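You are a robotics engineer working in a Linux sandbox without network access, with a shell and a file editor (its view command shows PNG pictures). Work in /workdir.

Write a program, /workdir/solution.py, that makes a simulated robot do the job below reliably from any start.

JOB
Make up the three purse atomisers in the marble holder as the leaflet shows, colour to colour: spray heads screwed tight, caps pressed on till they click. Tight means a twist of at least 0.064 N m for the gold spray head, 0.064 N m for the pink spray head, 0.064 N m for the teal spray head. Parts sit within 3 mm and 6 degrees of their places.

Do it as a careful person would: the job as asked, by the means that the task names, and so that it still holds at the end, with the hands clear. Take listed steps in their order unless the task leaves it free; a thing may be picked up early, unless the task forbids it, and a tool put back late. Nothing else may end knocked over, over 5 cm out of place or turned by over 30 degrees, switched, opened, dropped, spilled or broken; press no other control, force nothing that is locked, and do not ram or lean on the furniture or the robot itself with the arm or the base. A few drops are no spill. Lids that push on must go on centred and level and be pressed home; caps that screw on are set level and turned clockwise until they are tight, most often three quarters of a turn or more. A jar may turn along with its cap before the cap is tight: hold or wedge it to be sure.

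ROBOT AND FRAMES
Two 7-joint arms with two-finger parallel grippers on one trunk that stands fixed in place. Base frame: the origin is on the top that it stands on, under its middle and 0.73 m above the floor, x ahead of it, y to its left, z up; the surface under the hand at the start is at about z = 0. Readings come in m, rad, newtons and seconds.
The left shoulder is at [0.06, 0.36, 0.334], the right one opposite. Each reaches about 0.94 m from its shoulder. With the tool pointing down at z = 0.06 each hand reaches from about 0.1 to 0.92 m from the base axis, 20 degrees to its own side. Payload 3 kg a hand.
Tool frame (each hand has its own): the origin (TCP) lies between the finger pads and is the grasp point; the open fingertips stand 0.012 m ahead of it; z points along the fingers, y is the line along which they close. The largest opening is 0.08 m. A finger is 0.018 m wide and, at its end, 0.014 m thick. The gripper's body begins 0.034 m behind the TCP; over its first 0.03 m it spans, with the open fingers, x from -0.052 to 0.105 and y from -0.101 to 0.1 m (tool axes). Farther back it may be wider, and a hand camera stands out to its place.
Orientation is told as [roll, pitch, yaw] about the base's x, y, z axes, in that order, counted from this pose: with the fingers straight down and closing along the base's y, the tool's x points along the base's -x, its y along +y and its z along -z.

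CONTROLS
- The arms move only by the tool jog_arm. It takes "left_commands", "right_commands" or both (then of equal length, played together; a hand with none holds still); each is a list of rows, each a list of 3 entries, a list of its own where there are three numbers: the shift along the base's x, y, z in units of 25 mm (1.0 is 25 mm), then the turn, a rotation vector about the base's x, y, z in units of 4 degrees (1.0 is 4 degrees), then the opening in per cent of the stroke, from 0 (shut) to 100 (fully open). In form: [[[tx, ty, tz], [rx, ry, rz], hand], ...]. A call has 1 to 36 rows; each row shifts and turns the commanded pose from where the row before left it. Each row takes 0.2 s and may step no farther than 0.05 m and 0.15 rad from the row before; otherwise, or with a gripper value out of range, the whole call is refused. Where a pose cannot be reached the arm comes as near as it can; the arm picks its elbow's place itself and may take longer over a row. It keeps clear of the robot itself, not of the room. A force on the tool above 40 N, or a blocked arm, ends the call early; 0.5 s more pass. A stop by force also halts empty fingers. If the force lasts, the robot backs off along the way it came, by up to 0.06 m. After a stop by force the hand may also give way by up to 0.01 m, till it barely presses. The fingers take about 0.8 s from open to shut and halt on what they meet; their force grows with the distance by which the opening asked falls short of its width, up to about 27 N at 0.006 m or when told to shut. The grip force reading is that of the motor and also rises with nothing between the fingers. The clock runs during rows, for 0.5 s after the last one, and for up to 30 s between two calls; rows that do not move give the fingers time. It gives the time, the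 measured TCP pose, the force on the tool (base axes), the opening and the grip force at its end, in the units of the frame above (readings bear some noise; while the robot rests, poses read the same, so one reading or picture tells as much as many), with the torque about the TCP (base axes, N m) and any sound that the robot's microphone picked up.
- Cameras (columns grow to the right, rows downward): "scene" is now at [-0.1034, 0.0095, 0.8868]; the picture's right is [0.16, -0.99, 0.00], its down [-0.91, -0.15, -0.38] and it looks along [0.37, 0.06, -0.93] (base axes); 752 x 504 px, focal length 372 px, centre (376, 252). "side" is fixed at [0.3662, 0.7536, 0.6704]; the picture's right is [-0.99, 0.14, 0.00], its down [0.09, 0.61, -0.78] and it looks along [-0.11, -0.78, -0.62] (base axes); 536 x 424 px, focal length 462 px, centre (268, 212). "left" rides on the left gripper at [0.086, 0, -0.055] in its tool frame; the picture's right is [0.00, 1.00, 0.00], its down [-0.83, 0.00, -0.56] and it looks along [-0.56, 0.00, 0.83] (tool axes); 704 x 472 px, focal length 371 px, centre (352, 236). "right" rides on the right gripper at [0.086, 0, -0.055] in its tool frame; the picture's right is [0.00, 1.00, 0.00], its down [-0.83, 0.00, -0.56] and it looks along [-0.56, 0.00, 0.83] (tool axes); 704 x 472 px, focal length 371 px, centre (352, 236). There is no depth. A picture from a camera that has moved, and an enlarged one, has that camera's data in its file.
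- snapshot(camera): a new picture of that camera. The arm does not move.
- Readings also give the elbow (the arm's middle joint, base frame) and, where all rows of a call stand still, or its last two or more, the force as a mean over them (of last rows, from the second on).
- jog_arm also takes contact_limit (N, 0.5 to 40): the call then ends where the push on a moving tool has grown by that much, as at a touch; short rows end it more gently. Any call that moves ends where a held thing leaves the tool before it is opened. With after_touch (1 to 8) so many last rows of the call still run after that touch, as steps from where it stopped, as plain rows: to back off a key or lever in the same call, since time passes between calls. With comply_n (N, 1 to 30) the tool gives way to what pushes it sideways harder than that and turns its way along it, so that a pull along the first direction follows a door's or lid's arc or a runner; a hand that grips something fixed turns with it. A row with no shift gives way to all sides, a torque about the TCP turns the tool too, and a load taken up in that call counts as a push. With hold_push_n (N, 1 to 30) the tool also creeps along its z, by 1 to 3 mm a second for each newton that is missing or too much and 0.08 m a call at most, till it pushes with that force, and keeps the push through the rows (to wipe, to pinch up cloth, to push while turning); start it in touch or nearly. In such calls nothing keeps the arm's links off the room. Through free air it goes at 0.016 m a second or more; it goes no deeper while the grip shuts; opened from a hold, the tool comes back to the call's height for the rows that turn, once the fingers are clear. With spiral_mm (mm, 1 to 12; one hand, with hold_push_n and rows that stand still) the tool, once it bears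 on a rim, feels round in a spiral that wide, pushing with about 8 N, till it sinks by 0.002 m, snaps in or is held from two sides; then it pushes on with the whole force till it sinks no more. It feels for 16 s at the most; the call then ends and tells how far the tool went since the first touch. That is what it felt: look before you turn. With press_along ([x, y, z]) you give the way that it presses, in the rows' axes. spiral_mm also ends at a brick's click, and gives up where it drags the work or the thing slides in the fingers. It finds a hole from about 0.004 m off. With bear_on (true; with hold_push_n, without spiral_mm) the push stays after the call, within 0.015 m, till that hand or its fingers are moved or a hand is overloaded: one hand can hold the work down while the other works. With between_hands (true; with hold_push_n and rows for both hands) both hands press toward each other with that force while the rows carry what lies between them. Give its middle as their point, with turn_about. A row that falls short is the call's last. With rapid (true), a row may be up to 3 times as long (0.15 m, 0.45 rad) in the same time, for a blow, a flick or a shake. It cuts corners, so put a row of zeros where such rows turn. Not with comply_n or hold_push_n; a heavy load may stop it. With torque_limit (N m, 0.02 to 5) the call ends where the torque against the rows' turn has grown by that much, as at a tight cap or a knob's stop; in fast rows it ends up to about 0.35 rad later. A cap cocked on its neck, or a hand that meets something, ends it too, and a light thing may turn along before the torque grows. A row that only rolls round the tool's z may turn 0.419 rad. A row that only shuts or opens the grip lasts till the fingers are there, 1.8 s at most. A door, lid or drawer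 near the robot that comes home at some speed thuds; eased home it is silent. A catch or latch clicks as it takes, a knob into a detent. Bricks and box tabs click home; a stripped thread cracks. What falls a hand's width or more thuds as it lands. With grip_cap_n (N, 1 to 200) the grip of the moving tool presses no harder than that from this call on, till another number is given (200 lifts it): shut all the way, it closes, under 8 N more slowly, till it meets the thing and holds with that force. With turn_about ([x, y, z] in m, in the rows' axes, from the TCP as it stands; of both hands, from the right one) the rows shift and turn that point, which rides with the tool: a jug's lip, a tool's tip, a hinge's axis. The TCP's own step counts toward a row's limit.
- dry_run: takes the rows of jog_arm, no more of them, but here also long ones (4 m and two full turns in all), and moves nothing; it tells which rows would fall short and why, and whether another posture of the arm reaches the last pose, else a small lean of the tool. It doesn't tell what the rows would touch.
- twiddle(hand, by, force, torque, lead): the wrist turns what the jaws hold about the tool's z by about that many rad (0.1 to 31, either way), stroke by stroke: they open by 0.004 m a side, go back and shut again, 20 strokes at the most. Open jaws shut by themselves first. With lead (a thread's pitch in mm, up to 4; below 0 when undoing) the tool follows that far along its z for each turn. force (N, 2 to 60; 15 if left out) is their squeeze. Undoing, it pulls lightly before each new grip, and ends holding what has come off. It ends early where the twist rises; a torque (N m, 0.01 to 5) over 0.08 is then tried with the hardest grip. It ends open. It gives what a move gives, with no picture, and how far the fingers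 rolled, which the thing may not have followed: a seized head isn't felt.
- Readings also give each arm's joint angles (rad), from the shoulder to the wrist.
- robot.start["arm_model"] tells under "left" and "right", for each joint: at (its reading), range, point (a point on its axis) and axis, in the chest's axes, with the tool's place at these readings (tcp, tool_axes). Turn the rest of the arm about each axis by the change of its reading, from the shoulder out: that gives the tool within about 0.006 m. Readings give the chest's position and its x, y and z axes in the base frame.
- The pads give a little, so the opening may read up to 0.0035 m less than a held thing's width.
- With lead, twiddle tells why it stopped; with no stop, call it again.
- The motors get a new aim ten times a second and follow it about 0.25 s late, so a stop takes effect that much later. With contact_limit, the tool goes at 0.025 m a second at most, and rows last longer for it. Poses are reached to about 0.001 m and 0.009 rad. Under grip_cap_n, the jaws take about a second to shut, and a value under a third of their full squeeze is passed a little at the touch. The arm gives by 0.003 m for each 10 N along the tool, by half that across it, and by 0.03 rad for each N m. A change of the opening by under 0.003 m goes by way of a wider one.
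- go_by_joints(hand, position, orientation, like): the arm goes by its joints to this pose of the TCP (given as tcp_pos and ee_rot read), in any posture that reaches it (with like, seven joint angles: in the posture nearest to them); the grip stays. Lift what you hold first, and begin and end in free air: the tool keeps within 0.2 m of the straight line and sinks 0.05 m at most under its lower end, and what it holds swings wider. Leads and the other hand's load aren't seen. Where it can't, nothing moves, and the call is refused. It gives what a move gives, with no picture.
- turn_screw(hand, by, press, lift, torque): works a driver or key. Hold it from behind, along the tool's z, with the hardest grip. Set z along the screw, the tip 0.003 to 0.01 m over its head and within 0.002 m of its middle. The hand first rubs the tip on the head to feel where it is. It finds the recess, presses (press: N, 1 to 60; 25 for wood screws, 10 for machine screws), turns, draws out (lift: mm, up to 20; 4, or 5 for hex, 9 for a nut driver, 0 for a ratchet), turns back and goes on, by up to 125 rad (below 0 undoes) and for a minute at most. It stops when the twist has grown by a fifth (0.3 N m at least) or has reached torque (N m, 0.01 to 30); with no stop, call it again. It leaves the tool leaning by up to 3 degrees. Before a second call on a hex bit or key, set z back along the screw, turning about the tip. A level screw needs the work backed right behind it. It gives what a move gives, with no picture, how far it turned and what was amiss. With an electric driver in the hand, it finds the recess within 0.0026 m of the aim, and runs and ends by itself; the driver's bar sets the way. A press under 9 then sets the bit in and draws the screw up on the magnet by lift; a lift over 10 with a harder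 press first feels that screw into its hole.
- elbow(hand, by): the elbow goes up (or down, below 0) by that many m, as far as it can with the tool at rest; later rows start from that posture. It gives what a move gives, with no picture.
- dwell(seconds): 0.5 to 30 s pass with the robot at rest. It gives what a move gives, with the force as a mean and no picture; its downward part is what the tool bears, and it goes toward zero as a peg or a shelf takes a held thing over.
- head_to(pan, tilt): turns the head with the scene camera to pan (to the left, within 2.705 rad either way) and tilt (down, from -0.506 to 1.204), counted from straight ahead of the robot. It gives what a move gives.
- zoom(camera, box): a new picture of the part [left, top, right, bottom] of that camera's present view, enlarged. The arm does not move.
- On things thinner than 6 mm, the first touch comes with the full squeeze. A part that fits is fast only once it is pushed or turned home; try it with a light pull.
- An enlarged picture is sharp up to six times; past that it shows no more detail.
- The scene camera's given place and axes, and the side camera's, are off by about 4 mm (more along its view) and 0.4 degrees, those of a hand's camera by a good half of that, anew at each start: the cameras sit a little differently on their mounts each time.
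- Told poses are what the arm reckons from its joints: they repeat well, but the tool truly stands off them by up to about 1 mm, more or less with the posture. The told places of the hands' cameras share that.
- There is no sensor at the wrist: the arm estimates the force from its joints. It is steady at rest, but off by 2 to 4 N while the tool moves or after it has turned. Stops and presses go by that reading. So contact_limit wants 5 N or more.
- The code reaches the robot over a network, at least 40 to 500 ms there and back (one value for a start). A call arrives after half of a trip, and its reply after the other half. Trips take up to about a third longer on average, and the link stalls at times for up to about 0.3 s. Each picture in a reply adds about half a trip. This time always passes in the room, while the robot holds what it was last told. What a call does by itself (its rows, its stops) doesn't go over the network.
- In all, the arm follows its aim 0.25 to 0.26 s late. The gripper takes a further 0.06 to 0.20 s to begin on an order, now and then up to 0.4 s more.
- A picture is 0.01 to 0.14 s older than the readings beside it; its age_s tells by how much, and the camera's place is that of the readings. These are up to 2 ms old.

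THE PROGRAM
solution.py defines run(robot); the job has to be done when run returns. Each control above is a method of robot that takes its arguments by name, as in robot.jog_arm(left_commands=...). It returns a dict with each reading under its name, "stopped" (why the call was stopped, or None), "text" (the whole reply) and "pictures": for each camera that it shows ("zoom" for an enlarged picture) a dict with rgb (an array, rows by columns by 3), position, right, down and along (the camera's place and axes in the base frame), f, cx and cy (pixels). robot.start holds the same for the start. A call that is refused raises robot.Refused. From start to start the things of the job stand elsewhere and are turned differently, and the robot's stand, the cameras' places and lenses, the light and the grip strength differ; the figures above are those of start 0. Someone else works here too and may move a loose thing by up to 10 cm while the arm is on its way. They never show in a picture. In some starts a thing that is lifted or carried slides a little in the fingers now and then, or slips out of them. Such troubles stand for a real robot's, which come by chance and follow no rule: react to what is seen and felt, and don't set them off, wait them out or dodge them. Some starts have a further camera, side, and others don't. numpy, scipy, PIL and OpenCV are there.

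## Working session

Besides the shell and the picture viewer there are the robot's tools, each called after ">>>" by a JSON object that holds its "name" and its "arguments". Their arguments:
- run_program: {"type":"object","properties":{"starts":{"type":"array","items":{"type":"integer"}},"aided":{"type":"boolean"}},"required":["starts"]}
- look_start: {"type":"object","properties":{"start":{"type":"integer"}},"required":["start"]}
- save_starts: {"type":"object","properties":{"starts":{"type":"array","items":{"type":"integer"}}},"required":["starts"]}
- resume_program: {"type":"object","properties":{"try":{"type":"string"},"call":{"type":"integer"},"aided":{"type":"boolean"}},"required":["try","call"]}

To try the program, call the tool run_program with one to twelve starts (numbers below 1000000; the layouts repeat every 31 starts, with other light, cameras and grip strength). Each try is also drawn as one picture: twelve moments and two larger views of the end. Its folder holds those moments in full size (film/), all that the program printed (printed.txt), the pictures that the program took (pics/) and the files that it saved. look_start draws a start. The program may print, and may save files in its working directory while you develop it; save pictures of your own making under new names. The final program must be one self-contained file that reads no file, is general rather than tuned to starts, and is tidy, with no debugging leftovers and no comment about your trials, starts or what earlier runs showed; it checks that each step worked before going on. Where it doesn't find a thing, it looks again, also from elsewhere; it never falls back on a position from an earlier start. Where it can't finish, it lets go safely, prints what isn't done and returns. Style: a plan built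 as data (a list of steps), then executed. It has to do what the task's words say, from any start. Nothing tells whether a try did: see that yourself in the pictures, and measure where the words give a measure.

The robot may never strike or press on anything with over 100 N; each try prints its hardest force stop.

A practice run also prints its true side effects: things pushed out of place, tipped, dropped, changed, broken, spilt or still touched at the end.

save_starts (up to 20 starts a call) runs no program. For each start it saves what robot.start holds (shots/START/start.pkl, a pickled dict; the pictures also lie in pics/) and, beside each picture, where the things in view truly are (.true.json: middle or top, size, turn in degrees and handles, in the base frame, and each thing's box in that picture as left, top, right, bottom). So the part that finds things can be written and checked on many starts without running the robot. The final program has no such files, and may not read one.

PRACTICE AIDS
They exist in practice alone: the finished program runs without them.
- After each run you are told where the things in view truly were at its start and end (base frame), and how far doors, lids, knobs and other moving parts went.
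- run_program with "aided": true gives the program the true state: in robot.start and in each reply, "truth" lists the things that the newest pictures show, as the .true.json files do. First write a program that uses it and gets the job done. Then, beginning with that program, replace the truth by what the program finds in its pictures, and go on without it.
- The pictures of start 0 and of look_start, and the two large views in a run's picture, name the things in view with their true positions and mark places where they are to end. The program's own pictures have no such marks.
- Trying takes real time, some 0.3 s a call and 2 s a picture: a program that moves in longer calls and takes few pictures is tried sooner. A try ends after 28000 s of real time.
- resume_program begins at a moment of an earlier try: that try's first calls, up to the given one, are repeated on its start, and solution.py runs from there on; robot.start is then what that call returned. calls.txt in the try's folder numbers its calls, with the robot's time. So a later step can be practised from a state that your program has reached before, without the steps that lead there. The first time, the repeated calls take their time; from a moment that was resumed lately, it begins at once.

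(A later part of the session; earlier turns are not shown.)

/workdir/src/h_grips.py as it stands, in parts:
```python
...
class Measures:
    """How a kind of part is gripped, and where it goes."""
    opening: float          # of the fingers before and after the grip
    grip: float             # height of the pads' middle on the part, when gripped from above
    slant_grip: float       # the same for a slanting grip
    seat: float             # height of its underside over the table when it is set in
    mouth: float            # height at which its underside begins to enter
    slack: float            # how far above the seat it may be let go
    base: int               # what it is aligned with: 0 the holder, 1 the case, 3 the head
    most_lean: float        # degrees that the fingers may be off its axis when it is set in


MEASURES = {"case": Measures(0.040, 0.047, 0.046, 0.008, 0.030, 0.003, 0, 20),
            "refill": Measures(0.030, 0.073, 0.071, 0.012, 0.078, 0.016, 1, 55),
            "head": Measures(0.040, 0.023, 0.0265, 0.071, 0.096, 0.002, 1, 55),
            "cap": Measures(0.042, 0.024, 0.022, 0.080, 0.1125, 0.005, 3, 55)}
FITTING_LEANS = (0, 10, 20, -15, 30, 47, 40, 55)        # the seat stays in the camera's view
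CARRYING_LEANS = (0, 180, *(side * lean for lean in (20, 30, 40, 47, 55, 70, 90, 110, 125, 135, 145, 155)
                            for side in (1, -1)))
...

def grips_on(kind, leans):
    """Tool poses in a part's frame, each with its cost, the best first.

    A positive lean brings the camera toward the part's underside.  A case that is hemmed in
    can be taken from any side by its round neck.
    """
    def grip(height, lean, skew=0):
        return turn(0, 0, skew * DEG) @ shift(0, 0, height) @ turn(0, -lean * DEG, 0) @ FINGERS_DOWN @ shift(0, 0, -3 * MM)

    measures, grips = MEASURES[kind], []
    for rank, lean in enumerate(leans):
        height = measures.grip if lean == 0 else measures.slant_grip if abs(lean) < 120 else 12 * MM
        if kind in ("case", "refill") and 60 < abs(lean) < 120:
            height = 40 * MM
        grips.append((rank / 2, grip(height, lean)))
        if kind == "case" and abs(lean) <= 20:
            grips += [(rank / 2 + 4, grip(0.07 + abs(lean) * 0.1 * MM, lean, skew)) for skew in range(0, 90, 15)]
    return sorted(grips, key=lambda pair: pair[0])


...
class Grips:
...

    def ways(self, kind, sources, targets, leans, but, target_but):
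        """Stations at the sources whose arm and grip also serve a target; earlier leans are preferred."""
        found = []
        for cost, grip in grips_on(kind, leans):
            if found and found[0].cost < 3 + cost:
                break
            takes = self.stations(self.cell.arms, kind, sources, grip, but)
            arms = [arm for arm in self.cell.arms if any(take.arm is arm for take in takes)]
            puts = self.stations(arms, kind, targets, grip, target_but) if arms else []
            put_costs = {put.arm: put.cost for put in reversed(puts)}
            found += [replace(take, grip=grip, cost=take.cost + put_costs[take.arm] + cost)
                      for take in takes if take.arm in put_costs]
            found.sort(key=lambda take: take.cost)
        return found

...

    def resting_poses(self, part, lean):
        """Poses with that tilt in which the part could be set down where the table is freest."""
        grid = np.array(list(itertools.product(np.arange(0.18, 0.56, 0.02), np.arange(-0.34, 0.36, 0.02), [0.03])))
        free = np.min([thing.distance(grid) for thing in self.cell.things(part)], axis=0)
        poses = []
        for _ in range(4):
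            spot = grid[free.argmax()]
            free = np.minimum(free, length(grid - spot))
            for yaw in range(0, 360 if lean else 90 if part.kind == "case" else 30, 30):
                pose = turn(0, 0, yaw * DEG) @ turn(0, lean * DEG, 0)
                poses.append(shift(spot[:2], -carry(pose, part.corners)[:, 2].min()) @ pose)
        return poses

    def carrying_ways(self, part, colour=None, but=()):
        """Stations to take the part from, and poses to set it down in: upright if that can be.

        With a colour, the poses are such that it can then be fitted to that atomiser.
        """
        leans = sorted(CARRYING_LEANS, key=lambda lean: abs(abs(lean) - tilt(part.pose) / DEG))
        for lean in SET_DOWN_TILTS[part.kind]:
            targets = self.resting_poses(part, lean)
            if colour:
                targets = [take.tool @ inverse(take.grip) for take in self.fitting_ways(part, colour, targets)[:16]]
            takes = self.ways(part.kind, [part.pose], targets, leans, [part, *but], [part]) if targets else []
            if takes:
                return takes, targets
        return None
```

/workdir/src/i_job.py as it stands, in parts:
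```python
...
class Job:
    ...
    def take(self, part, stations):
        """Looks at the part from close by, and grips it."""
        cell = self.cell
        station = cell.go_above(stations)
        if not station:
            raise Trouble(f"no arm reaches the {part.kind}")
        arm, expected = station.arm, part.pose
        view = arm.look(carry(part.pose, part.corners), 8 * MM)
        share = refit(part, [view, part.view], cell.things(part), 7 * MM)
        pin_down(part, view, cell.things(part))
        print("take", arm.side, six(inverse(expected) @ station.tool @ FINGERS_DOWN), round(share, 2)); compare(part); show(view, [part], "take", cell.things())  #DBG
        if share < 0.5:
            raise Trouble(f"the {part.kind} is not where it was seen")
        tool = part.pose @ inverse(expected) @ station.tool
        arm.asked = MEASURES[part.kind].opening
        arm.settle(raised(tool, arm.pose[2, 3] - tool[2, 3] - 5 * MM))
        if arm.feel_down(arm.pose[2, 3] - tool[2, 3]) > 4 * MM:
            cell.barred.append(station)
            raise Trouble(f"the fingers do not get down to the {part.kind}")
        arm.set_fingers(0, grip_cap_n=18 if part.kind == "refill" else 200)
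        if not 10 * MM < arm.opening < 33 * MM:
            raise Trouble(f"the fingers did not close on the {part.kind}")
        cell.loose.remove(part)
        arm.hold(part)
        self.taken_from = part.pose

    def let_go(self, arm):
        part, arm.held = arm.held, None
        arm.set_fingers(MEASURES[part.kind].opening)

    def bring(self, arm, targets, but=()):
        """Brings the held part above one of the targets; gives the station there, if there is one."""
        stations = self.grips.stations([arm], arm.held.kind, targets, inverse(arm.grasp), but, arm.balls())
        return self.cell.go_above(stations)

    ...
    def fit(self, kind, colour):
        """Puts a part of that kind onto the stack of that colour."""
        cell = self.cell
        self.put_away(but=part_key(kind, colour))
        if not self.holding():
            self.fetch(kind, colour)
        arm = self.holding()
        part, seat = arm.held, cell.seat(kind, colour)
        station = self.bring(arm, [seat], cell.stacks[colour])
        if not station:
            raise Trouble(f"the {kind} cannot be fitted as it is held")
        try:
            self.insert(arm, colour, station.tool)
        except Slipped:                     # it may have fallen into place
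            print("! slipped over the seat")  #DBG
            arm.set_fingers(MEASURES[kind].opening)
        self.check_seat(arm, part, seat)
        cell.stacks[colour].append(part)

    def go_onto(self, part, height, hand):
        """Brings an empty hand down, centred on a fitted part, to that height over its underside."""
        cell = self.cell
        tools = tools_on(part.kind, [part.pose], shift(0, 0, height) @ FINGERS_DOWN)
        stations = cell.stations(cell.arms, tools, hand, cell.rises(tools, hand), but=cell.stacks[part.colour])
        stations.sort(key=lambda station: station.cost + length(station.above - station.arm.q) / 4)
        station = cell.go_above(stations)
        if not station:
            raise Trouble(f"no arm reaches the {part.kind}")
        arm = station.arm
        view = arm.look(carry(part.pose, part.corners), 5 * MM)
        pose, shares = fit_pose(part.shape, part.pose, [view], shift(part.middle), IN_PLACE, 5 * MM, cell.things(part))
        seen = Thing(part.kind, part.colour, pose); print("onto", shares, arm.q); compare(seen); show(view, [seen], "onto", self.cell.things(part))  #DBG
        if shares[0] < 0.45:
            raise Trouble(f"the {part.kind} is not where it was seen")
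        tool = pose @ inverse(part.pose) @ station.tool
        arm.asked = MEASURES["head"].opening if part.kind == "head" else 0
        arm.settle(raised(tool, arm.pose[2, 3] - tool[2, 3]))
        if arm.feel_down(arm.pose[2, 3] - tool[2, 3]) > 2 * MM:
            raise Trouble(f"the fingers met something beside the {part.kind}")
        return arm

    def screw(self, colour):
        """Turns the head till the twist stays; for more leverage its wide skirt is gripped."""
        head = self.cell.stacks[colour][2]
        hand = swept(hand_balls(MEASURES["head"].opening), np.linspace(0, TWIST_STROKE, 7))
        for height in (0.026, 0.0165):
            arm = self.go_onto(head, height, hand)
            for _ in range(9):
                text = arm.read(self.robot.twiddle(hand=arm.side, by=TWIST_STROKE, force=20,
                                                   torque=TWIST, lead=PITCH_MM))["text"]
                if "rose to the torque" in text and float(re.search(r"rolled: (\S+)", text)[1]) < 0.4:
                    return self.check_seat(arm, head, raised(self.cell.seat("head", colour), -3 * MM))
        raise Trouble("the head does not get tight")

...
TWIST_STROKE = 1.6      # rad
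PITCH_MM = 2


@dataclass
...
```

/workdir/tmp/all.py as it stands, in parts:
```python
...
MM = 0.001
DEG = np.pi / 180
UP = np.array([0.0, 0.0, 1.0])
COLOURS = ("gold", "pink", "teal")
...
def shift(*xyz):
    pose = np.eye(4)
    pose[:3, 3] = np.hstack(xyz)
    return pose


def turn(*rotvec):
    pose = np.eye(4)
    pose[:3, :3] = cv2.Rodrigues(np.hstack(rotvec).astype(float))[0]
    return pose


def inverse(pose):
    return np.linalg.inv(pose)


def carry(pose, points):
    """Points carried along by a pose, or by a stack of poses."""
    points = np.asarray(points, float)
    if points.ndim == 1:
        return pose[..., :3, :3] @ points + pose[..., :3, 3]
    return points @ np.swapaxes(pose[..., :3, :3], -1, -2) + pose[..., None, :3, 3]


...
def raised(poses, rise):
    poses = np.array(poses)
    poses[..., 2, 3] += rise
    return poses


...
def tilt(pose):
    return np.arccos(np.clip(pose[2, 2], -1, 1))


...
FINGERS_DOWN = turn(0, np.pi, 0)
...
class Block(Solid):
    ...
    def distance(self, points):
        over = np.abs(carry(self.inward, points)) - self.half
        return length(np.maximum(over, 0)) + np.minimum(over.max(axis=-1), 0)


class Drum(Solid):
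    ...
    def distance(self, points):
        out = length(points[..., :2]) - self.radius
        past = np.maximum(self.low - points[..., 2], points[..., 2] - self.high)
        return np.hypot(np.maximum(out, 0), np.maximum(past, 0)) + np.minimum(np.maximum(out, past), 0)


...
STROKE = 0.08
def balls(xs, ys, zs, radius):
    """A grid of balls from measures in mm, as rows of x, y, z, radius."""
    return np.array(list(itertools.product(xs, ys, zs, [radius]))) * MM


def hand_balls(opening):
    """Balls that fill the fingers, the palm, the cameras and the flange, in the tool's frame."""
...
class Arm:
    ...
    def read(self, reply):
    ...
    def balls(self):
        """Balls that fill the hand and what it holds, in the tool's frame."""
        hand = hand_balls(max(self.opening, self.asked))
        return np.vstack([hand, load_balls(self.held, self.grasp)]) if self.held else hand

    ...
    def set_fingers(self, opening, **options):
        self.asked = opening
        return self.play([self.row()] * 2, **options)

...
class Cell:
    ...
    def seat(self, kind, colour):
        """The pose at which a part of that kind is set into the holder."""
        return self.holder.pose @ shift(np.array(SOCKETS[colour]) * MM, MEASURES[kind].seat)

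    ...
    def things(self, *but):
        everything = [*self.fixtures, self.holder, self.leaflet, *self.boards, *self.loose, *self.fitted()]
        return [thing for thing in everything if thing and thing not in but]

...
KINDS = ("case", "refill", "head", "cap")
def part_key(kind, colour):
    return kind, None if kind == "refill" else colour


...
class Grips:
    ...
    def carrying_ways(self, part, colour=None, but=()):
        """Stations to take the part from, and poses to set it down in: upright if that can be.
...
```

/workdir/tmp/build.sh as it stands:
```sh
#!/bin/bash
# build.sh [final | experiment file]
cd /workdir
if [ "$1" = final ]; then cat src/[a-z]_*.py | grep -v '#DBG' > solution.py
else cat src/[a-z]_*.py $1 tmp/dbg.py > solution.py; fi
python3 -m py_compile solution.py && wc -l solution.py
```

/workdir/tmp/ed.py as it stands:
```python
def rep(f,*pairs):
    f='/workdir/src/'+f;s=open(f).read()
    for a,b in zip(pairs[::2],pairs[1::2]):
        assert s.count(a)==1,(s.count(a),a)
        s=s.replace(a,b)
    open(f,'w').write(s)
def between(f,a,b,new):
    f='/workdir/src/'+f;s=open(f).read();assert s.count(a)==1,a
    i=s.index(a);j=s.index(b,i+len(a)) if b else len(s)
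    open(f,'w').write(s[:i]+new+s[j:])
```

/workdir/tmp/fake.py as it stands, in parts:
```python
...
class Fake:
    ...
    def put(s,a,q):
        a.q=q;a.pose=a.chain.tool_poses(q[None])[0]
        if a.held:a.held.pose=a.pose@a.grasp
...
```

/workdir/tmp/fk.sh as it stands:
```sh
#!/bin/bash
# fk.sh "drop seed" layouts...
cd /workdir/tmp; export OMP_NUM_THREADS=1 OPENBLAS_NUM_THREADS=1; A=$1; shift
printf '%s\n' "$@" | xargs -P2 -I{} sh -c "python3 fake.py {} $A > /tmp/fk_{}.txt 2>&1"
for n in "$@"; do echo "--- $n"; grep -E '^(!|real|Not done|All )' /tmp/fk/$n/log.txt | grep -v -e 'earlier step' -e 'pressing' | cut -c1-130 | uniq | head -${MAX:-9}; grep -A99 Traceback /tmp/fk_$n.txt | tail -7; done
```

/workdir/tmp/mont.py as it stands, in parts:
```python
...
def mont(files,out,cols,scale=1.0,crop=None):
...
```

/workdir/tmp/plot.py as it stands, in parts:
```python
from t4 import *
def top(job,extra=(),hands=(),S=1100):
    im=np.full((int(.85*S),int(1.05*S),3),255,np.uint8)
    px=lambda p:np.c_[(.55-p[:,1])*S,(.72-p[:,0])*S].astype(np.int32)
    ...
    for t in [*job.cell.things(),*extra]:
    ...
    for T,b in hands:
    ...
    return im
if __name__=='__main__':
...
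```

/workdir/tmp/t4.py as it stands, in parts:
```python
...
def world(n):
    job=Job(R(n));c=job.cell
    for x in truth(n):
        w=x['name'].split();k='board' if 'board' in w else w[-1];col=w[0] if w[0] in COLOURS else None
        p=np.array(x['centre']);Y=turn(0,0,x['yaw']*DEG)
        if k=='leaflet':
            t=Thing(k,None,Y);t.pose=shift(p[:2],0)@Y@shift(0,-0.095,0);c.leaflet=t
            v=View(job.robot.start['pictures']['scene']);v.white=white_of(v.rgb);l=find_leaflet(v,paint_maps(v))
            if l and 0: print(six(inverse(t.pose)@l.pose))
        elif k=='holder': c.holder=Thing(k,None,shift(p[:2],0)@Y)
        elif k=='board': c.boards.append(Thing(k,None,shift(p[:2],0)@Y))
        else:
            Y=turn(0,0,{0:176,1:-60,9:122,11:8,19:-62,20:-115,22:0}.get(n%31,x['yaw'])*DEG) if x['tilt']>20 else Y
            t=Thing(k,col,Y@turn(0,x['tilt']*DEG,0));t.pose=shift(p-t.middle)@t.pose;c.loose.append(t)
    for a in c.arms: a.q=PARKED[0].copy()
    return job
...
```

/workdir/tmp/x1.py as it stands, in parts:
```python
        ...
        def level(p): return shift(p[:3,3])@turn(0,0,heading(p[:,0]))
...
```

```bash
cd /workdir/tmp && python3 - <<'EOF'
from ed import *
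rep('h_grips.py','    opening: float          # of the fingers before and after the grip\n','',
'Measures(0.040, 0.047','Measures(0.047','Measures(0.030, ','Measures(','Measures(0.040, 0.023','Measures(0.023','Measures(0.042, ','Measures(')
between('h_grips.py','def grips_on(','    def ways(','''def grip_at(height, lean, spin=0):
    """The tool's pose in a part's frame; a positive lean brings the camera toward its underside."""
    return turn(0, 0, spin * DEG) @ shift(0, 0, height) @ turn(0, -lean * DEG, 0) @ FINGERS_DOWN @ shift(0, 0, -PADS)


def grips_on(kind, leans):
    """Grips square to a part's axis, each with its cost.  A case can be taken by its round neck, too."""
    measures, grips = MEASURES[kind], []
    for rank, lean in enumerate(leans):
        height = measures.grip if lean == 0 else measures.slant_grip if abs(lean) < 120 else 12 * MM
        if kind in ("case", "refill") and 60 < abs(lean) < 120:
            grips += [(rank / 2 + 3, grip_at(end, lean)) for end in (0.012, height + 0.005)]
            height = 0.035
        grips.append((rank / 2, grip_at(height, lean)))
        if kind == "case" and abs(lean) <= 20:
            grips += [(rank / 2 + 4, grip_at(0.07 + abs(lean) * 0.1 * MM, lean, spin)) for spin in range(0, 90, 15)]
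    return grips


def skew_grips(part):
    """Grips aslant or end to end, each with its cost; they only serve to move a lying part."""
    skews = {"case": (15,), "refill": (15, 30, 45)}.get(part.kind, range(15, 91, 15))
    heights = (0.015, 0.035, 0.05) if part.kind == "case" else (0.015, 0.04, 0.065) if part.kind == "refill" else (0.019,)
    return [(14 + skew % 90 / 10 + abs(lean) / 20,
             grip_at(height, way) @ turn(0, 0, side * skew * DEG) @ turn(0, lean * DEG, 0))
            for skew, side, way, lean, height in itertools.product(skews, (1, -1), (90, -90), (0, -22, 22, 42), heights)]


def opening_for(part, grip):
    """An opening that leaves a little room on both sides of the part."""
    between = balls((-11, 0, 11), range(-45, 46), range(-18, 15, 4), 0)[:, :3]
    inside = between[part.distance(carry(part.pose @ grip, between)) < 0.5 * MM]
    return min(2 * np.abs(inside[:, 1]).max(initial=0) + 10 * MM, STROKE)


def tools_on(kind, poses, grip):
    """Tool poses with that grip on a part at any of the poses, the fingers closing about level."""
    spins = [turn(0, 0, spin * DEG) for spin in range(0, 360, 90 if kind == "case" else 15)]
    tools = (np.array(poses)[:, None] @ np.array(spins) @ grip).reshape(-1, 4, 4)
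    return tools[(tools[:, 2, 2] < 0.05) & (np.abs(tools[:, 2, 1]) < 0.45)]


class Grips:
    """Finds grips with which an arm can both take a part and put it down."""

    def __init__(self, cell):
        self.cell = cell

    def stations(self, arms, part, poses, grip, but, load=None):
        """Stations for a part at any of the poses.  Near the table the grip may be a little higher."""
        tools = tools_on(part.kind, poses, grip)
        if not len(tools):
            return []
        low = carry(tools @ inverse(grip), 0.025 * UP)[:, 2] < 0.024
        tools = np.vstack([tools, *(raised(tools[low], rise * MM) for rise in (2.5, 5, 6.5))])
        costs = np.r_[np.zeros(len(low)), np.repeat((1, 2, 3.5), low.sum())] + 8 * np.abs(tools[:, 2, 1])
        hand = hand_balls(opening_for(part, grip))
        rises = self.cell.rises(tools, hand if load is None else load)
        return self.cell.stations(arms, tools, hand, rises, costs, but)

''')
between('h_grips.py','    def ways(','    def resting_poses(','''    def ways(self, part, sources, targets, grips, but, target_but):
        """Stations at the sources whose arm and grip also serve a target, the best first."""
        found = []
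        for cost, grip in sorted(grips, key=lambda pair: pair[0]):
            if not targets or found and found[0].cost < 3 + cost:
                break
            takes = self.stations(self.cell.arms, part, sources, grip, [part, *but])
            arms = [arm for arm in self.cell.arms if any(take.arm is arm for take in takes)]
            puts = self.stations(arms, part, targets, grip, [part, *target_but]) if arms else []
            put_costs = {put.arm: put.cost for put in reversed(puts)}
            found += [replace(take, grip=grip, cost=take.cost + put_costs[take.arm] + cost)
                      for take in takes if take.arm in put_costs]
            found.sort(key=lambda take: take.cost)
        return found

    def fitting_ways(self, part, colour, poses=None, but=()):
        cell = self.cell
        grips = grips_on(part.kind, [lean for lean in FITTING_LEANS if lean <= MEASURES[part.kind].most_lean])
        return self.ways(part, poses or [part.pose], [cell.seat(part.kind, colour)], grips,
                         but, [*but, *cell.stacks[colour]])

''')
rep('h_grips.py','''        leans = sorted(CARRYING_LEANS, key=lambda lean: abs(abs(lean) - tilt(part.pose) / DEG))
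''','''        slope = tilt(part.pose) / DEG
        grips = grips_on(part.kind, sorted(CARRYING_LEANS, key=lambda lean: abs(abs(lean) - slope)))
        grips += skew_grips(part) if 50 < slope < 130 else []
''','''self.ways(part.kind, [part.pose], targets, leans, [part, *but], [part]) if targets else []''','self.ways(part, [part.pose], targets, grips, but, ())',
'FITTING_LEANS = (','PADS = 3 * MM           # their middle lies so far ahead of the tool\'s origin\nFITTING_LEANS = (')
rep('i_job.py','arm.asked = MEASURES[part.kind].opening','arm.asked = opening_for(part, station.grip)',
'if not 10 * MM < arm.opening < 33 * MM:','if arm.opening < 10 * MM:',
'''        part, arm.held = arm.held, None
        arm.set_fingers(MEASURES[part.kind].opening)
''','''        arm.held = None
        arm.set_fingers(arm.opening + 0.011)
''','[arm], arm.held.kind, targets','[arm], arm.held, targets','arm.set_fingers(MEASURES[kind].opening)','arm.set_fingers(HEAD_OPENING)',
'arm.asked = MEASURES["head"].opening if','arm.asked = HEAD_OPENING if','hand_balls(MEASURES["head"].opening)','hand_balls(HEAD_OPENING)','PITCH_MM = 2\n','PITCH_MM = 2\nHEAD_OPENING = 0.04\n')
s=open('t4.py').read().replace("shift(0,-0.095,0)","shift(0,-0.088,0)");open('t4.py','w').write(s)
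s=open('fk.sh').read().replace('"python3 fake','"timeout 250 python3 fake');open('fk.sh','w').write(s)
EOF
MAX=6 ./fk.sh "0 0" 0 1 22 21
```

```text
--- 0
! moving gold head 101 to 101 lean 90
All three atomisers are made up.
real 52 cpu 50
--- 1
! moving pink cap 90 to 90 lean -37
All three atomisers are made up.
real 50 cpu 47
--- 22
! FAKE falls short
! moving None refill 0 to 0 lean 0
! moving None refill 0 to 0 lean -20
! slid refill [ 2.41 -0.07 -3.28 -0.07 -0.26 -0.  ]
All three atomisers are made up.
real 64 cpu 63
--- 21
! moving gold head 101 to 101 lean 110
All three atomisers are made up.
real 45 cpu 44
```

```bash
cd /workdir/tmp && cat > t12.py <<'EOF'
# feasibility of dropped parts
from plot import *
rng=np.random.default_rng(int(sys.argv[1]));ims=[]
for it in range(int(sys.argv[2])):
    n=rng.integers(31);job=world(n);c=job.cell;stage=rng.integers(12)
    try:
      for i,(k,cc) in enumerate(itertools.product(KINDS,COLOURS)):
        p=[p for p in c.loose if (p.kind,p.colour)==part_key(k,cc)][0]
        if i==stage:break
        c.loose.remove(p);p.pose=c.seat(k,cc);c.stacks[cc].append(p)
    except IndexError: continue
    m=p.middle+rng.random()*(c.seat(k,cc)[:3,3]-p.middle)
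    def free():
        P=np.vstack([p.corners*(1,1,s)+(1-s)*p.own_middle for s in (1,.6,.2)])
        return min(t.distance(carry(p.pose,P)).min() for t in c.things(p))>0
    while 1:
        p.pose=turn(0,0,rng.random()*6.3)@turn(0,(101 if k=='head' else 90)*DEG,0);p.pose=shift((m-p.middle)[:2]+rng.normal(0,.04,2),-carry(p.pose,p.corners)[:,2].min())@p.pose
        if free():break
    if k in('cap','refill'):
        for _ in range(rng.integers(100)):
            p.pose=p.pose@shift(0,MM,0)
            if not free():p.pose=p.pose@shift(0,-MM,0);break
    t0=time.time();w=job.grips.fitting_ways(p,cc);r='direct %.1f'%w[0].cost if w else None
    if not w:
        w=job.grips.carrying_ways(p,cc);r='carry %.1f to %.0f'%(w[0][0].cost,tilt(w[1][0])/DEG) if w else 'NONE'
        if not w: ims.append(top(job,S=450));mont(ims,f'/tmp/none{sys.argv[1]}.png',3,1)
    print(n,k,r,round(time.time()-t0),flush=True)
EOF
export OMP_NUM_THREADS=1 OPENBLAS_NUM_THREADS=1; (timeout 2400 python3 t12.py 1 70 > /tmp/t12.txt 2>&1 &) ; ./build.sh
```

```text
1766 solution.py
```

>>> {"name": "run_program", "arguments": {"starts": [0,1,2,9,20,22], "aided": true}}

```text
start 0: the program ran to its end; ended at 1020 s after 603 calls; force stops 7, the hardest at 54 N; side effects: none; picture: runs/014_start0/film.png
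truly, at the start (base frame, m): marble holder middle [0.329, 0.052, 0.015], turned 131.0 degrees; gold atomiser case middle [0.154, 0.074, 0.035], turned 47.0 degrees; perfume refill middle [0.187, 0.313, 0.046], turned -90.0 degrees; pink atomiser case middle [0.274, 0.378, 0.035], turned -118.0 degrees; perfume refill middle [0.187, 0.257, 0.046], turned -90.0 degrees; teal atomiser case middle [0.397, 0.245, 0.035], turned 116.0 degrees; perfume refill middle [0.188, 0.201, 0.046], turned -90.0 degrees; gold spray head middle [0.46, -0.198, 0.012], turned 84.0 degrees; gold atomiser cap middle [0.093, -0.084, 0.019], turned 28.0 degrees; pink spray head middle [0.29, -0.337, 0.022], turned -28.0 degrees; pink atomiser cap middle [0.063, -0.201, 0.019], turned -130.0 degrees; teal spray head middle [0.126, -0.176, 0.022], turned 178.0 degrees; teal atomiser cap middle [0.411, -0.176, 0.019], turned -177.0 degrees; purse spray leaflet middle [0.556, 0.03, 0.133], turned -88.0 degrees; refill board middle [0.227, 0.257, 0.008], turned -90.0 degrees; cap board middle [0.26, -0.185, 0.006], turned -90.0 degrees
truly, at the end (base frame, m): marble holder middle [0.329, 0.052, 0.015], turned 131.0 degrees; gold atomiser case middle [0.364, 0.0, 0.043], turned -47.0 degrees; perfume refill middle [0.283, 0.093, 0.054], turned -28.0 degrees; pink atomiser case middle [0.323, 0.046, 0.043], turned -137.0 degrees; perfume refill middle [0.324, 0.046, 0.054], turned -62.0 degrees; teal atomiser case middle [0.283, 0.093, 0.043], turned -139.0 degrees; perfume refill middle [0.364, 0.001, 0.054], turned -80.0 degrees; gold spray head middle [0.364, 0.0, 0.09], turned -122.0 degrees; gold atomiser cap middle [0.364, 0.0, 0.099], turned 46.0 degrees; pink spray head middle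 [0.323, 0.046, 0.09], turned 42.0 degrees; pink atomiser cap middle [0.323, 0.046, 0.099], turned 139.0 degrees; teal spray head middle [0.126, -0.176, 0.022], turned 178.0 degrees; teal atomiser cap middle [0.411, -0.176, 0.019], turned -177.0 degrees
]
! strayed right 0.01780207573414372 [ 0.6  -0.8  -0.9   2.2  -0.55  1.6   0.  ] [ 0.55 -0.76 -0.88  2.2  -0.51  1.58 -0.04]
! strayed right 0.01780207573414372 [ 0.6  -0.8  -0.9   2.2  -0.55  1.6   0.  ] [ 0.55 -0.76 -0.88  2.2  -0.51  1.58 -0.04]
! strayed right 0.01780207573414372 [ 0.6  -0.8  -0.9   2.2  -0.55  1.6   0.  ] [ 0.55 -0.76 -0.88  2.2  -0.51  1.58 -0.04]
! strayed right 0.01780207573414372 [ 0.6  -0.8  -0.9   2.2  -0.55  1.6   0.  ] [ 0.55 -0.76 -0.88  2.2  -0.51  1.58 -0.04]
! 550 fit the head of the teal atomiser the right arm finds no way to its resting place
Not done: fit the head of the teal atomiser (the right arm finds no way to its resting place).
Not done: screw the teal head tight (an earlier step failed).
Not done: fit the cap of the teal atomiser (an earlier step failed).
Not done: press the teal cap till it clicks (an earlier step failed).
real 1477 cpu 154

start 1: the program ran to its end; ended at 760 s after 401 calls; force stops 8, the hardest at 65 N; side effects: none; picture: runs/014_start1/film.png
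truly, at the start (base frame, m): marble holder middle [0.264, 0.021, 0.015], turned -90.0 degrees; gold atomiser case middle [0.348, 0.109, 0.035], turned -112.0 degrees; perfume refill middle [0.22, 0.321, 0.046], turned -90.0 degrees; pink atomiser case middle [0.153, 0.236, 0.035], turned -70.0 degrees; perfume refill middle [0.22, 0.265, 0.046], turned -90.0 degrees; teal atomiser case middle [0.388, 0.306, 0.035], turned 136.0 degrees; perfume refill middle [0.22, 0.209, 0.046], turned -90.0 degrees; gold spray head middle [0.357, 0.031, 0.022], turned 124.0 degrees; gold atomiser cap middle [0.049, -0.208, 0.019], turned -31.0 degrees; pink spray head middle [0.105, -0.163, 0.022], turned 169.0 degrees; pink atomiser cap middle [0.21, -0.307, 0.015], turned -151.0 degrees; teal spray head middle [0.394, -0.216, 0.022], turned 169.0 degrees; teal atomiser cap middle [0.119, 0.01, 0.019], turned -28.0 degrees; purse spray leaflet middle [0.552, 0.112, 0.133], turned -84.0 degrees; refill board middle [0.26, 0.265, 0.008], turned -90.0 degrees; cap board middle [0.26, -0.185, 0.006], turned -90.0 degrees
truly, at the end (base frame, m): marble holder middle [0.264, 0.021, 0.015], turned -90.0 degrees; gold atomiser case middle [0.272, 0.084, 0.043], turned 178.0 degrees; perfume refill middle [0.22, 0.321, 0.046], turned -90.0 degrees; pink atomiser case middle [0.153, 0.236, 0.035], turned -70.0 degrees; perfume refill middle [0.273, -0.041, 0.054], turned -28.0 degrees; teal atomiser case middle [0.272, -0.041, 0.043], turned -180.0 degrees; perfume refill middle [0.273, 0.084, 0.054], turned -151.0 degrees; gold spray head middle [0.272, 0.084, 0.09], turned -45.0 degrees; gold atomiser cap middle [0.272, 0.084, 0.099], turned -124.0 degrees; pink spray head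 middle [0.105, -0.163, 0.022], turned 169.0 degrees; pink atomiser cap middle [0.21, -0.307, 0.015], turned -151.0 degrees; teal spray head middle [0.272, -0.041, 0.09], turned 96.0 degrees; teal atomiser cap middle [0.272, -0.041, 0.1], turned -24.0 degrees
  ] [ 0.55 -0.76 -0.88  2.2  -0.52  1.58 -0.04]
! strayed left 0.01709593412845343 [ 0.6  -0.8  -0.9   2.2  -0.55  1.6   0.  ] [ 0.55 -0.76 -0.88  2.2  -0.52  1.58 -0.04]
! strayed left 0.01709593412845343 [ 0.6  -0.8  -0.9   2.2  -0.55  1.6   0.  ] [ 0.55 -0.76 -0.88  2.2  -0.52  1.58 -0.04]
! strayed left 0.01709593412845343 [ 0.6  -0.8  -0.9   2.2  -0.55  1.6   0.  ] [ 0.55 -0.76 -0.88  2.2  -0.52  1.58 -0.04]
! strayed left 0.01709593412845343 [ 0.6  -0.8  -0.9   2.2  -0.55  1.6   0.  ] [ 0.55 -0.76 -0.88  2.2  -0.52  1.58 -0.04]
! strayed left 0.01709593412845343 [ 0.6  -0.8  -0.9   2.2  -0.55  1.6   0.  ] [ 0.55 -0.76 -0.88  2.2  -0.52  1.58 -0.04]
! strayed left 0.01709593412845343 [ 0.6  -0.8  -0.9   2.2  -0.55  1.6   0.  ] [ 0.55 -0.76 -0.88  2.2  -0.52  1.58 -0.04]
! 367 fit the cap of the teal atomiser the left arm finds no way to its resting place
! pressing
real 1142 cpu 82

start 2: the program ran to its end; ended at 968 s after 511 calls; force stops 0; side effects: none; picture: runs/014_start2/film.png
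truly, at the start (base frame, m): marble holder middle [0.363, -0.018, 0.015], turned -1.0 degrees; gold atomiser case middle [0.179, 0.305, 0.035], turned 81.0 degrees; perfume refill middle [0.243, 0.31, 0.046], turned -82.0 degrees; pink atomiser case middle [0.183, 0.194, 0.035], turned -128.0 degrees; perfume refill middle [0.25, 0.254, 0.046], turned -82.0 degrees; teal atomiser case middle [0.439, 0.217, 0.035], turned 113.0 degrees; perfume refill middle [0.258, 0.199, 0.046], turned -82.0 degrees; gold spray head middle [0.204, -0.122, 0.022], turned -4.0 degrees; gold atomiser cap middle [0.198, -0.056, 0.019], turned 173.0 degrees; pink spray head middle [0.303, -0.371, 0.022], turned 110.0 degrees; pink atomiser cap middle [0.445, -0.268, 0.019], turned 85.0 degrees; teal spray head middle [0.374, -0.117, 0.022], turned 115.0 degrees; teal atomiser cap middle [0.431, -0.138, 0.019], turned -150.0 degrees; purse spray leaflet middle [0.606, -0.015, 0.133], turned -92.0 degrees; cap board middle [0.31, -0.235, 0.006], turned -90.0 degrees; refill board middle [0.29, 0.26, 0.008], turned -82.0 degrees
truly, at the end (base frame, m): marble holder middle [0.363, -0.018, 0.015], turned -1.0 degrees; gold atomiser case middle [0.302, -0.008, 0.043], turned -1.0 degrees; perfume refill middle [0.243, 0.31, 0.046], turned -82.0 degrees; pink atomiser case middle [0.183, 0.194, 0.035], turned -128.0 degrees; perfume refill middle [0.425, -0.012, 0.054], turned -24.0 degrees; teal atomiser case middle [0.426, -0.012, 0.043], turned 90.0 degrees; perfume refill middle [0.302, -0.009, 0.054], turned -160.0 degrees; gold spray head middle [0.302, -0.008, 0.09], turned -129.0 degrees; gold atomiser cap middle [0.302, -0.008, 0.099], turned -88.0 degrees; pink spray head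 middle [0.303, -0.371, 0.022], turned 110.0 degrees; pink atomiser cap middle [0.445, -0.268, 0.019], turned 85.0 degrees; teal spray head middle [0.426, -0.012, 0.09], turned -140.0 degrees; teal atomiser cap middle [0.426, -0.012, 0.099], turned -30.0 degrees
.21 -0.52  1.57 -0.03]
! strayed right 0.016457139508445986 [ 0.6  -0.8  -0.9   2.2  -0.55  1.6   0.  ] [ 0.55 -0.76 -0.88  2.21 -0.52  1.57 -0.03]
! strayed right 0.016457139508445986 [ 0.6  -0.8  -0.9   2.2  -0.55  1.6   0.  ] [ 0.55 -0.76 -0.88  2.21 -0.52  1.57 -0.03]
! strayed right 0.016457139508445986 [ 0.6  -0.8  -0.9   2.2  -0.55  1.6   0.  ] [ 0.55 -0.76 -0.88  2.21 -0.52  1.57 -0.03]
! strayed right 0.016457139508445986 [ 0.6  -0.8  -0.9   2.2  -0.55  1.6   0.  ] [ 0.55 -0.76 -0.88  2.21 -0.52  1.57 -0.03]
! 385 fit the head of the gold atomiser the right arm finds no way to its resting place
Not done: fit the head of the pink atomiser (an earlier step failed).
Not done: screw the pink head tight (an earlier step failed).
Not done: fit the cap of the pink atomiser (an earlier step failed).
Not done: press the pink cap till it clicks (an earlier step failed).
real 1344 cpu 193

start 9: the program ran to its end; ended at 792 s after 413 calls; force stops 0; side effects: none; picture: runs/014_start9/film.png
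truly, at the start (base frame, m): marble holder middle [0.364, -0.013, 0.015], turned -94.0 degrees; gold atomiser case middle [0.132, 0.001, 0.035], turned -52.0 degrees; perfume refill middle [0.243, 0.262, 0.046], turned -84.0 degrees; pink atomiser case middle [0.183, -0.107, 0.035], turned 79.0 degrees; perfume refill middle [0.248, 0.206, 0.046], turned -84.0 degrees; teal atomiser case middle [0.148, 0.234, 0.035], turned 179.0 degrees; perfume refill middle [0.253, 0.15, 0.046], turned -84.0 degrees; gold spray head middle [0.305, -0.414, 0.022], turned -59.0 degrees; gold atomiser cap middle [0.368, -0.349, 0.019], turned 20.0 degrees; pink spray head middle [0.247, 0.035, 0.022], turned 47.0 degrees; pink atomiser cap middle [0.274, -0.106, 0.019], turned -41.0 degrees; teal spray head middle [0.226, -0.384, 0.022], turned 52.0 degrees; teal atomiser cap middle [0.515, -0.225, 0.015], turned -149.0 degrees; purse spray leaflet middle [0.56, 0.035, 0.133], turned -88.0 degrees; cap board middle [0.259, -0.235, 0.006], turned -90.0 degrees
truly, at the end (base frame, m): marble holder middle [0.364, -0.013, 0.015], turned -94.0 degrees; gold atomiser case middle [0.376, 0.048, 0.043], turned -94.0 degrees; perfume refill middle [0.243, 0.262, 0.046], turned -84.0 degrees; pink atomiser case middle [0.372, -0.013, 0.043], turned 87.0 degrees; perfume refill middle [0.372, -0.013, 0.054], turned -85.0 degrees; teal atomiser case middle [0.148, 0.234, 0.035], turned 179.0 degrees; perfume refill middle [0.375, 0.048, 0.054], turned -73.0 degrees; gold spray head middle [0.376, 0.048, 0.09], turned 132.0 degrees; gold atomiser cap middle [0.376, 0.048, 0.099], turned 151.0 degrees; pink spray head middle [0.372, -0.013, 0.09], turned -77.0 degrees; pink atomiser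 cap middle [0.372, -0.013, 0.099], turned 14.0 degrees; teal spray head middle [0.226, -0.384, 0.022], turned 52.0 degrees; teal atomiser cap middle [0.515, -0.225, 0.015], turned -149.0 degrees
]
! strayed right 0.016458154326791926 [ 0.6  -0.8  -0.9   2.2  -0.55  1.6   0.  ] [ 0.55 -0.76 -0.88  2.21 -0.52  1.57 -0.03]
! strayed right 0.016458154326791926 [ 0.6  -0.8  -0.9   2.2  -0.55  1.6   0.  ] [ 0.55 -0.76 -0.88  2.21 -0.52  1.57 -0.03]
! strayed right 0.016458154326791926 [ 0.6  -0.8  -0.9   2.2  -0.55  1.6   0.  ] [ 0.55 -0.76 -0.88  2.21 -0.52  1.57 -0.03]
! strayed right 0.016458154326791926 [ 0.6  -0.8  -0.9   2.2  -0.55  1.6   0.  ] [ 0.55 -0.76 -0.88  2.21 -0.52  1.57 -0.03]
! 271 fit the head of the gold atomiser the right arm finds no way to its resting place
! stuck head gold 6.5
Not done: fit the head of the teal atomiser (an earlier step failed).
Not done: screw the teal head tight (an earlier step failed).
Not done: fit the cap of the teal atomiser (an earlier step failed).
Not done: press the teal cap till it clicks (an earlier step failed).
real 1109 cpu 96

start 20: the program ran to its end; ended at 872 s after 421 calls; force stops 0; side effects: none; picture: runs/014_start20/film.png
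truly, at the start (base frame, m): marble holder middle [0.332, 0.002, 0.015], turned -90.0 degrees; gold atomiser case middle [0.184, 0.118, 0.014], turned -96.0 degrees; perfume refill middle [0.252, 0.277, 0.046], turned -76.0 degrees; pink atomiser case middle [0.256, 0.328, 0.035], turned 138.0 degrees; perfume refill middle [0.265, 0.222, 0.046], turned -76.0 degrees; teal atomiser case middle [0.428, 0.027, 0.035], turned 19.0 degrees; perfume refill middle [0.278, 0.168, 0.046], turned -76.0 degrees; gold spray head middle [0.448, -0.389, 0.022], turned -141.0 degrees; gold atomiser cap middle [0.346, -0.379, 0.019], turned -87.0 degrees; pink spray head middle [0.437, -0.295, 0.022], turned 103.0 degrees; pink atomiser cap middle [0.261, -0.399, 0.019], turned -15.0 degrees; teal spray head middle [0.165, -0.063, 0.022], turned 111.0 degrees; teal atomiser cap middle [0.232, -0.082, 0.019], turned -44.0 degrees; purse spray leaflet middle [0.612, -0.074, 0.133], turned -93.0 degrees; cap board middle [0.305, -0.244, 0.006], turned -92.0 degrees
truly, at the end (base frame, m): marble holder middle [0.332, 0.002, 0.015], turned -90.0 degrees; gold atomiser case middle [0.34, 0.063, 0.043], turned 0.0 degrees; perfume refill middle [0.252, 0.277, 0.046], turned -76.0 degrees; pink atomiser case middle [0.256, 0.328, 0.035], turned 138.0 degrees; perfume refill middle [0.342, -0.06, 0.054], turned -58.0 degrees; teal atomiser case middle [0.341, -0.06, 0.043], turned 92.0 degrees; perfume refill middle [0.341, 0.064, 0.054], turned -109.0 degrees; gold spray head middle [0.34, 0.063, 0.09], turned -153.0 degrees; gold atomiser cap middle [0.34, 0.063, 0.099], turned 137.0 degrees; pink spray head middle [0.437, -0.295, 0.022], turned 103.0 degrees; pink atomiser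 cap middle [0.261, -0.399, 0.019], turned -15.0 degrees; teal spray head middle [0.341, -0.06, 0.09], turned 98.0 degrees; teal atomiser cap middle [0.341, -0.06, 0.099], turned -67.0 degrees
5 -63.01  26.    -0.    -0.   118.35] [ 1.13  0.02  0.2   2.61 -0.01  0.5  -2.88]
! strayed left 0.020713662102082708 [ 1.02  0.03  0.3   2.61 -0.02  0.5  -3.14] [ 0.75  0.03  0.57  2.62 -0.04  0.5  -3.13]
! strayed left 0.020713662102082708 [ 1.02  0.03  0.3   2.61 -0.02  0.5  -3.14] [ 0.75  0.03  0.57  2.62 -0.04  0.5  -3.12]
! strayed left 0.020713662102082708 [ 1.02  0.03  0.3   2.61 -0.02  0.5  -3.14] [ 0.75  0.03  0.57  2.62 -0.04  0.5  -3.12]
! strayed left 0.020713662102082708 [ 1.02  0.03  0.3   2.61 -0.02  0.5  -3.14] [ 0.75  0.03  0.57  2.62 -0.04  0.5  -3.12]
! barred left [164.75 -63.01  26.    -0.    -0.   103.35] [ 1.02  0.03  0.3   2.61 -0.02  0.5  -3.14]
! 333 fit the head of the teal atomiser no arm reaches the head
Not done: fit the cap of the pink atomiser (an earlier step failed).
Not done: press the pink cap till it clicks (an earlier step failed).
real 1257 cpu 93

start 22: the program ran to its end; ended at 842 s after 369 calls; force stops 0; side effects: none; picture: runs/014_start22/film.png
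truly, at the start (base frame, m): marble holder middle [0.27, 0.04, 0.015], turned -90.0 degrees; gold atomiser case middle [0.23, 0.386, 0.035], turned 135.0 degrees; perfume refill middle [0.22, 0.32, 0.046], turned -90.0 degrees; pink atomiser case middle [0.183, -0.073, 0.035], turned 57.0 degrees; perfume refill middle [0.22, 0.264, 0.046], turned -90.0 degrees; teal atomiser case middle [0.163, 0.255, 0.026], turned 0.0 degrees; perfume refill middle [0.22, 0.208, 0.046], turned -90.0 degrees; gold spray head middle [0.383, -0.28, 0.022], turned -170.0 degrees; gold atomiser cap middle [0.359, -0.039, 0.019], turned -132.0 degrees; pink spray head middle [0.114, 0.056, 0.022], turned -143.0 degrees; pink atomiser cap middle [0.186, 0.02, 0.019], turned -8.0 degrees; teal spray head middle [0.262, -0.341, 0.022], turned 75.0 degrees; teal atomiser cap middle [0.125, -0.078, 0.019], turned -1.0 degrees; purse spray leaflet middle [0.504, 0.017, 0.133], turned -89.0 degrees; refill board middle [0.26, 0.264, 0.008], turned -90.0 degrees; cap board middle [0.26, -0.185, 0.006], turned -90.0 degrees
truly, at the end (base frame, m): marble holder middle [0.27, 0.04, 0.015], turned -90.0 degrees; gold atomiser case middle [0.278, 0.102, 0.043], turned 90.0 degrees; perfume refill middle [0.22, 0.32, 0.046], turned -90.0 degrees; pink atomiser case middle [0.278, 0.04, 0.043], turned -180.0 degrees; perfume refill middle [0.279, 0.04, 0.054], turned -120.0 degrees; teal atomiser case middle [0.163, 0.255, 0.026], turned 0.0 degrees; perfume refill middle [0.279, 0.103, 0.054], turned -89.0 degrees; gold spray head middle [0.278, 0.102, 0.09], turned 87.0 degrees; gold atomiser cap middle [0.278, 0.102, 0.099], turned -87.0 degrees; pink spray head middle [0.278, 0.04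, 0.09], turned 24.0 degrees; pink atomiser cap middle [0.278, 0.04, 0.099], turned 56.0 degrees; teal spray head middle [0.262, -0.341, 0.022], turned 75.0 degrees; teal atomiser cap middle [0.125, -0.078, 0.019], turned -1.0 degrees
ailed).
! strayed right 0.021793689264954577 [ 0.33 -0.01  1.09  2.64  0.35  0.56 -2.01] [ 0.62 -0.01  0.79  2.64  0.34  0.56 -2.01]
! strayed right 0.021793689264954577 [ 0.33 -0.01  1.09  2.64  0.35  0.56 -2.01] [ 0.62 -0.01  0.79  2.63  0.34  0.56 -2.  ]
! strayed right 0.021793689264954577 [ 0.33 -0.01  1.09  2.64  0.35  0.56 -2.01] [ 0.62 -0.01  0.79  2.63  0.34  0.56 -2.  ]
! strayed right 0.021793689264954577 [ 0.33 -0.01  1.09  2.64  0.35  0.56 -2.01] [ 0.62 -0.01  0.79  2.63  0.34  0.56 -2.  ]
! barred right [114.91  55.65  29.45  15.62  -0.11 178.53] [ 0.33 -0.01  1.09  2.64  0.35  0.56 -2.01]
Not done: fit the head of the teal atomiser (an earlier step failed).
Not done: screw the teal head tight (an earlier step failed).
Not done: fit the cap of the teal atomiser (an earlier step failed).
Not done: press the teal cap till it clicks (an earlier step failed).
real 1215 cpu 109
```

```bash
cd /workdir && for s in 0 1 2 9 20 22; do echo "-- $s"; grep -E '^!' runs/014_start$s/log.txt | grep -v -e strayed -e 'resting place' | cut -c1-125 | uniq | head -16; done; grep -n -i -E 'force on the tool (was|rose|exce|of|above)|blocked|overload|backed' runs/014_start[01]/log.txt | cut -c1-330 | head -5; grep -h strayed runs/014*/log.txt | awk '{print int($4*1000)}' | sort -n | uniq -c | tr '\n' ' '
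```

```text
-- 0
! look at [0.27 0.38 0.03] True
! look at [0.19 0.26 0.05] True
! look at [0.19 0.31 0.05] True
! 277 fit the refill of the teal atomiser the refill is not to be seen
! barred right [188.9  312.73  77.6   42.78  -5.68 159.67] [ 0.83  0.77  0.54  1.65  0.21  0.85 -1.78]
! moving gold head 101 to 101 lean 90
! look at [ 0.13 -0.18  0.02] True
-- 1
! 22 look over the table the right hand cannot look at the holder
! look at [0.15 0.24 0.03] True
! barred left [ 394.14 -215.55   26.      0.      0.   -165.  ] [ 1.    0.58  0.05  1.75 -0.04  0.82 -1.81]
! barred left [ 394.14 -215.55   26.      0.      0.   -180.  ] [ 1.    0.58  0.05  1.75 -0.04  0.82 -2.07]
! pressing
-- 2
! moving None refill 0 to 0 lean 0
! look at [0.18 0.31 0.03] True
! moving None refill 0 to 0 lean 0
! look at [0.18 0.31 0.03] True
! moving None refill 0 to 0 lean 0
! look at [0.18 0.31 0.03] True
! moving gold case 0 to 0 lean -30
! look at [ 0.56 -0.34  0.03] True
! look at [0.18 0.19 0.03] True
-- 9
! look at [0.15 0.23 0.03] True
! stuck head gold 6.5
-- 20
! moving gold case 90 to 0 lean 70
! look at [0.25 0.33 0.03] True
! barred left [ 164.75  -63.01   26.      0.01   -0.   -151.65] [ 1.12  0.02  0.21  2.61 -0.01  0.5  -1.31]
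! barred left [164.75 -63.01  26.    -0.01  -0.   163.35] [ 1.21  0.02  0.11  2.61 -0.01  0.5  -2.1 ]
! barred left [164.75 -63.01  26.     0.    -0.   -76.65] [ 1.17  0.02  0.16  2.61 -0.01  0.5  -0.  ]
! barred left [164.75 -63.01  26.    -0.01   0.   178.35] [ 1.22  0.02  0.1   2.61 -0.01  0.5  -1.84]
! barred left [164.75 -63.01  26.     0.    -0.   -61.65] [ 1.18  0.02  0.15  2.61 -0.01  0.5   0.26]
! barred left [164.75 -63.01  26.    -0.01  -0.   148.35] [ 1.2   0.02  0.13  2.61 -0.01  0.5  -2.36]
! barred left [ 164.75  -63.01   26.      0.01   -0.   -166.65] [ 1.24  0.02  0.09  2.61 -0.    0.5  -1.58]
! barred left [164.75 -63.01  26.    -0.01  -0.   133.35] [ 1.18  0.02  0.14  2.61 -0.01  0.5  -2.62]
! barred left [164.75 -63.01  26.    -0.    -0.   118.35] [ 1.13  0.02  0.2   2.61 -0.01  0.5  -2.88]
! barred left [164.75 -63.01  26.    -0.    -0.   103.35] [ 1.02  0.03  0.3   2.61 -0.02  0.5  -3.14]
! 333 fit the head of the teal atomiser no arm reaches the head
-- 22
! refused left [-1.35 -0.07  1.57  2.54  2.17 -0.28 -0.09] [-2.02  0.27  1.87  2.81  2.86 -0.57  0.92] it found no way there;
! refused left [-0.74 -0.26  0.6   2.46  0.74  0.55  0.12] [-1.59  0.08  1.86  2.62  1.83 -0.39  0.24] it found no way there;
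! moving None refill 0 to 0 lean 0
! look at [0.16 0.26 0.03] True
! moving None refill 0 to 0 lean 0
! look at [0.16 0.26 0.02] True
! moving None refill 0 to 0 lean 0
! look at [0.16 0.26 0.02] True
! moving None refill 0 to 0 lean 0
! barred right [114.91  55.65  29.45  15.62  -0.11 178.53] [ 0.33 -0.01  1.09  2.64  0.35  0.56 -2.01]
      5 15     142 16     291 17      98 18       4 19       4 20       4 21       4 23       4 24       4 27       4 28       7 30       1 31       4 32       1 42       1 52       1 80       1 135       1 200       1 496       1 513       1 517       1 526       1 529       1 536       1 543       1 638       1 639       1 649       1 650       1 652 
```

```bash
cd /workdir; awk '{print $2,$3,($3=="carry"?($4>14?"skew":"sq")" "$6:"")}' /tmp/t12.txt | sort | uniq -c | tr '\n' ';'; awk '{print $NF}' /tmp/t12.txt | sort -n | tail -3
```

```text
      3 cap carry skew 90;      5 cap carry sq 90;      7 cap direct ;     11 case NONE ;      1 case carry skew 0;      6 case carry sq 0;      1 head NONE ;      5 head carry skew 101;      4 head carry sq 101;      1 head direct ;      3 refill NONE ;      1 refill carry skew 0;      3 refill carry skew 90;      7 refill carry sq 0;      8 refill carry sq 90;      4 refill direct ;27
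33
51
```

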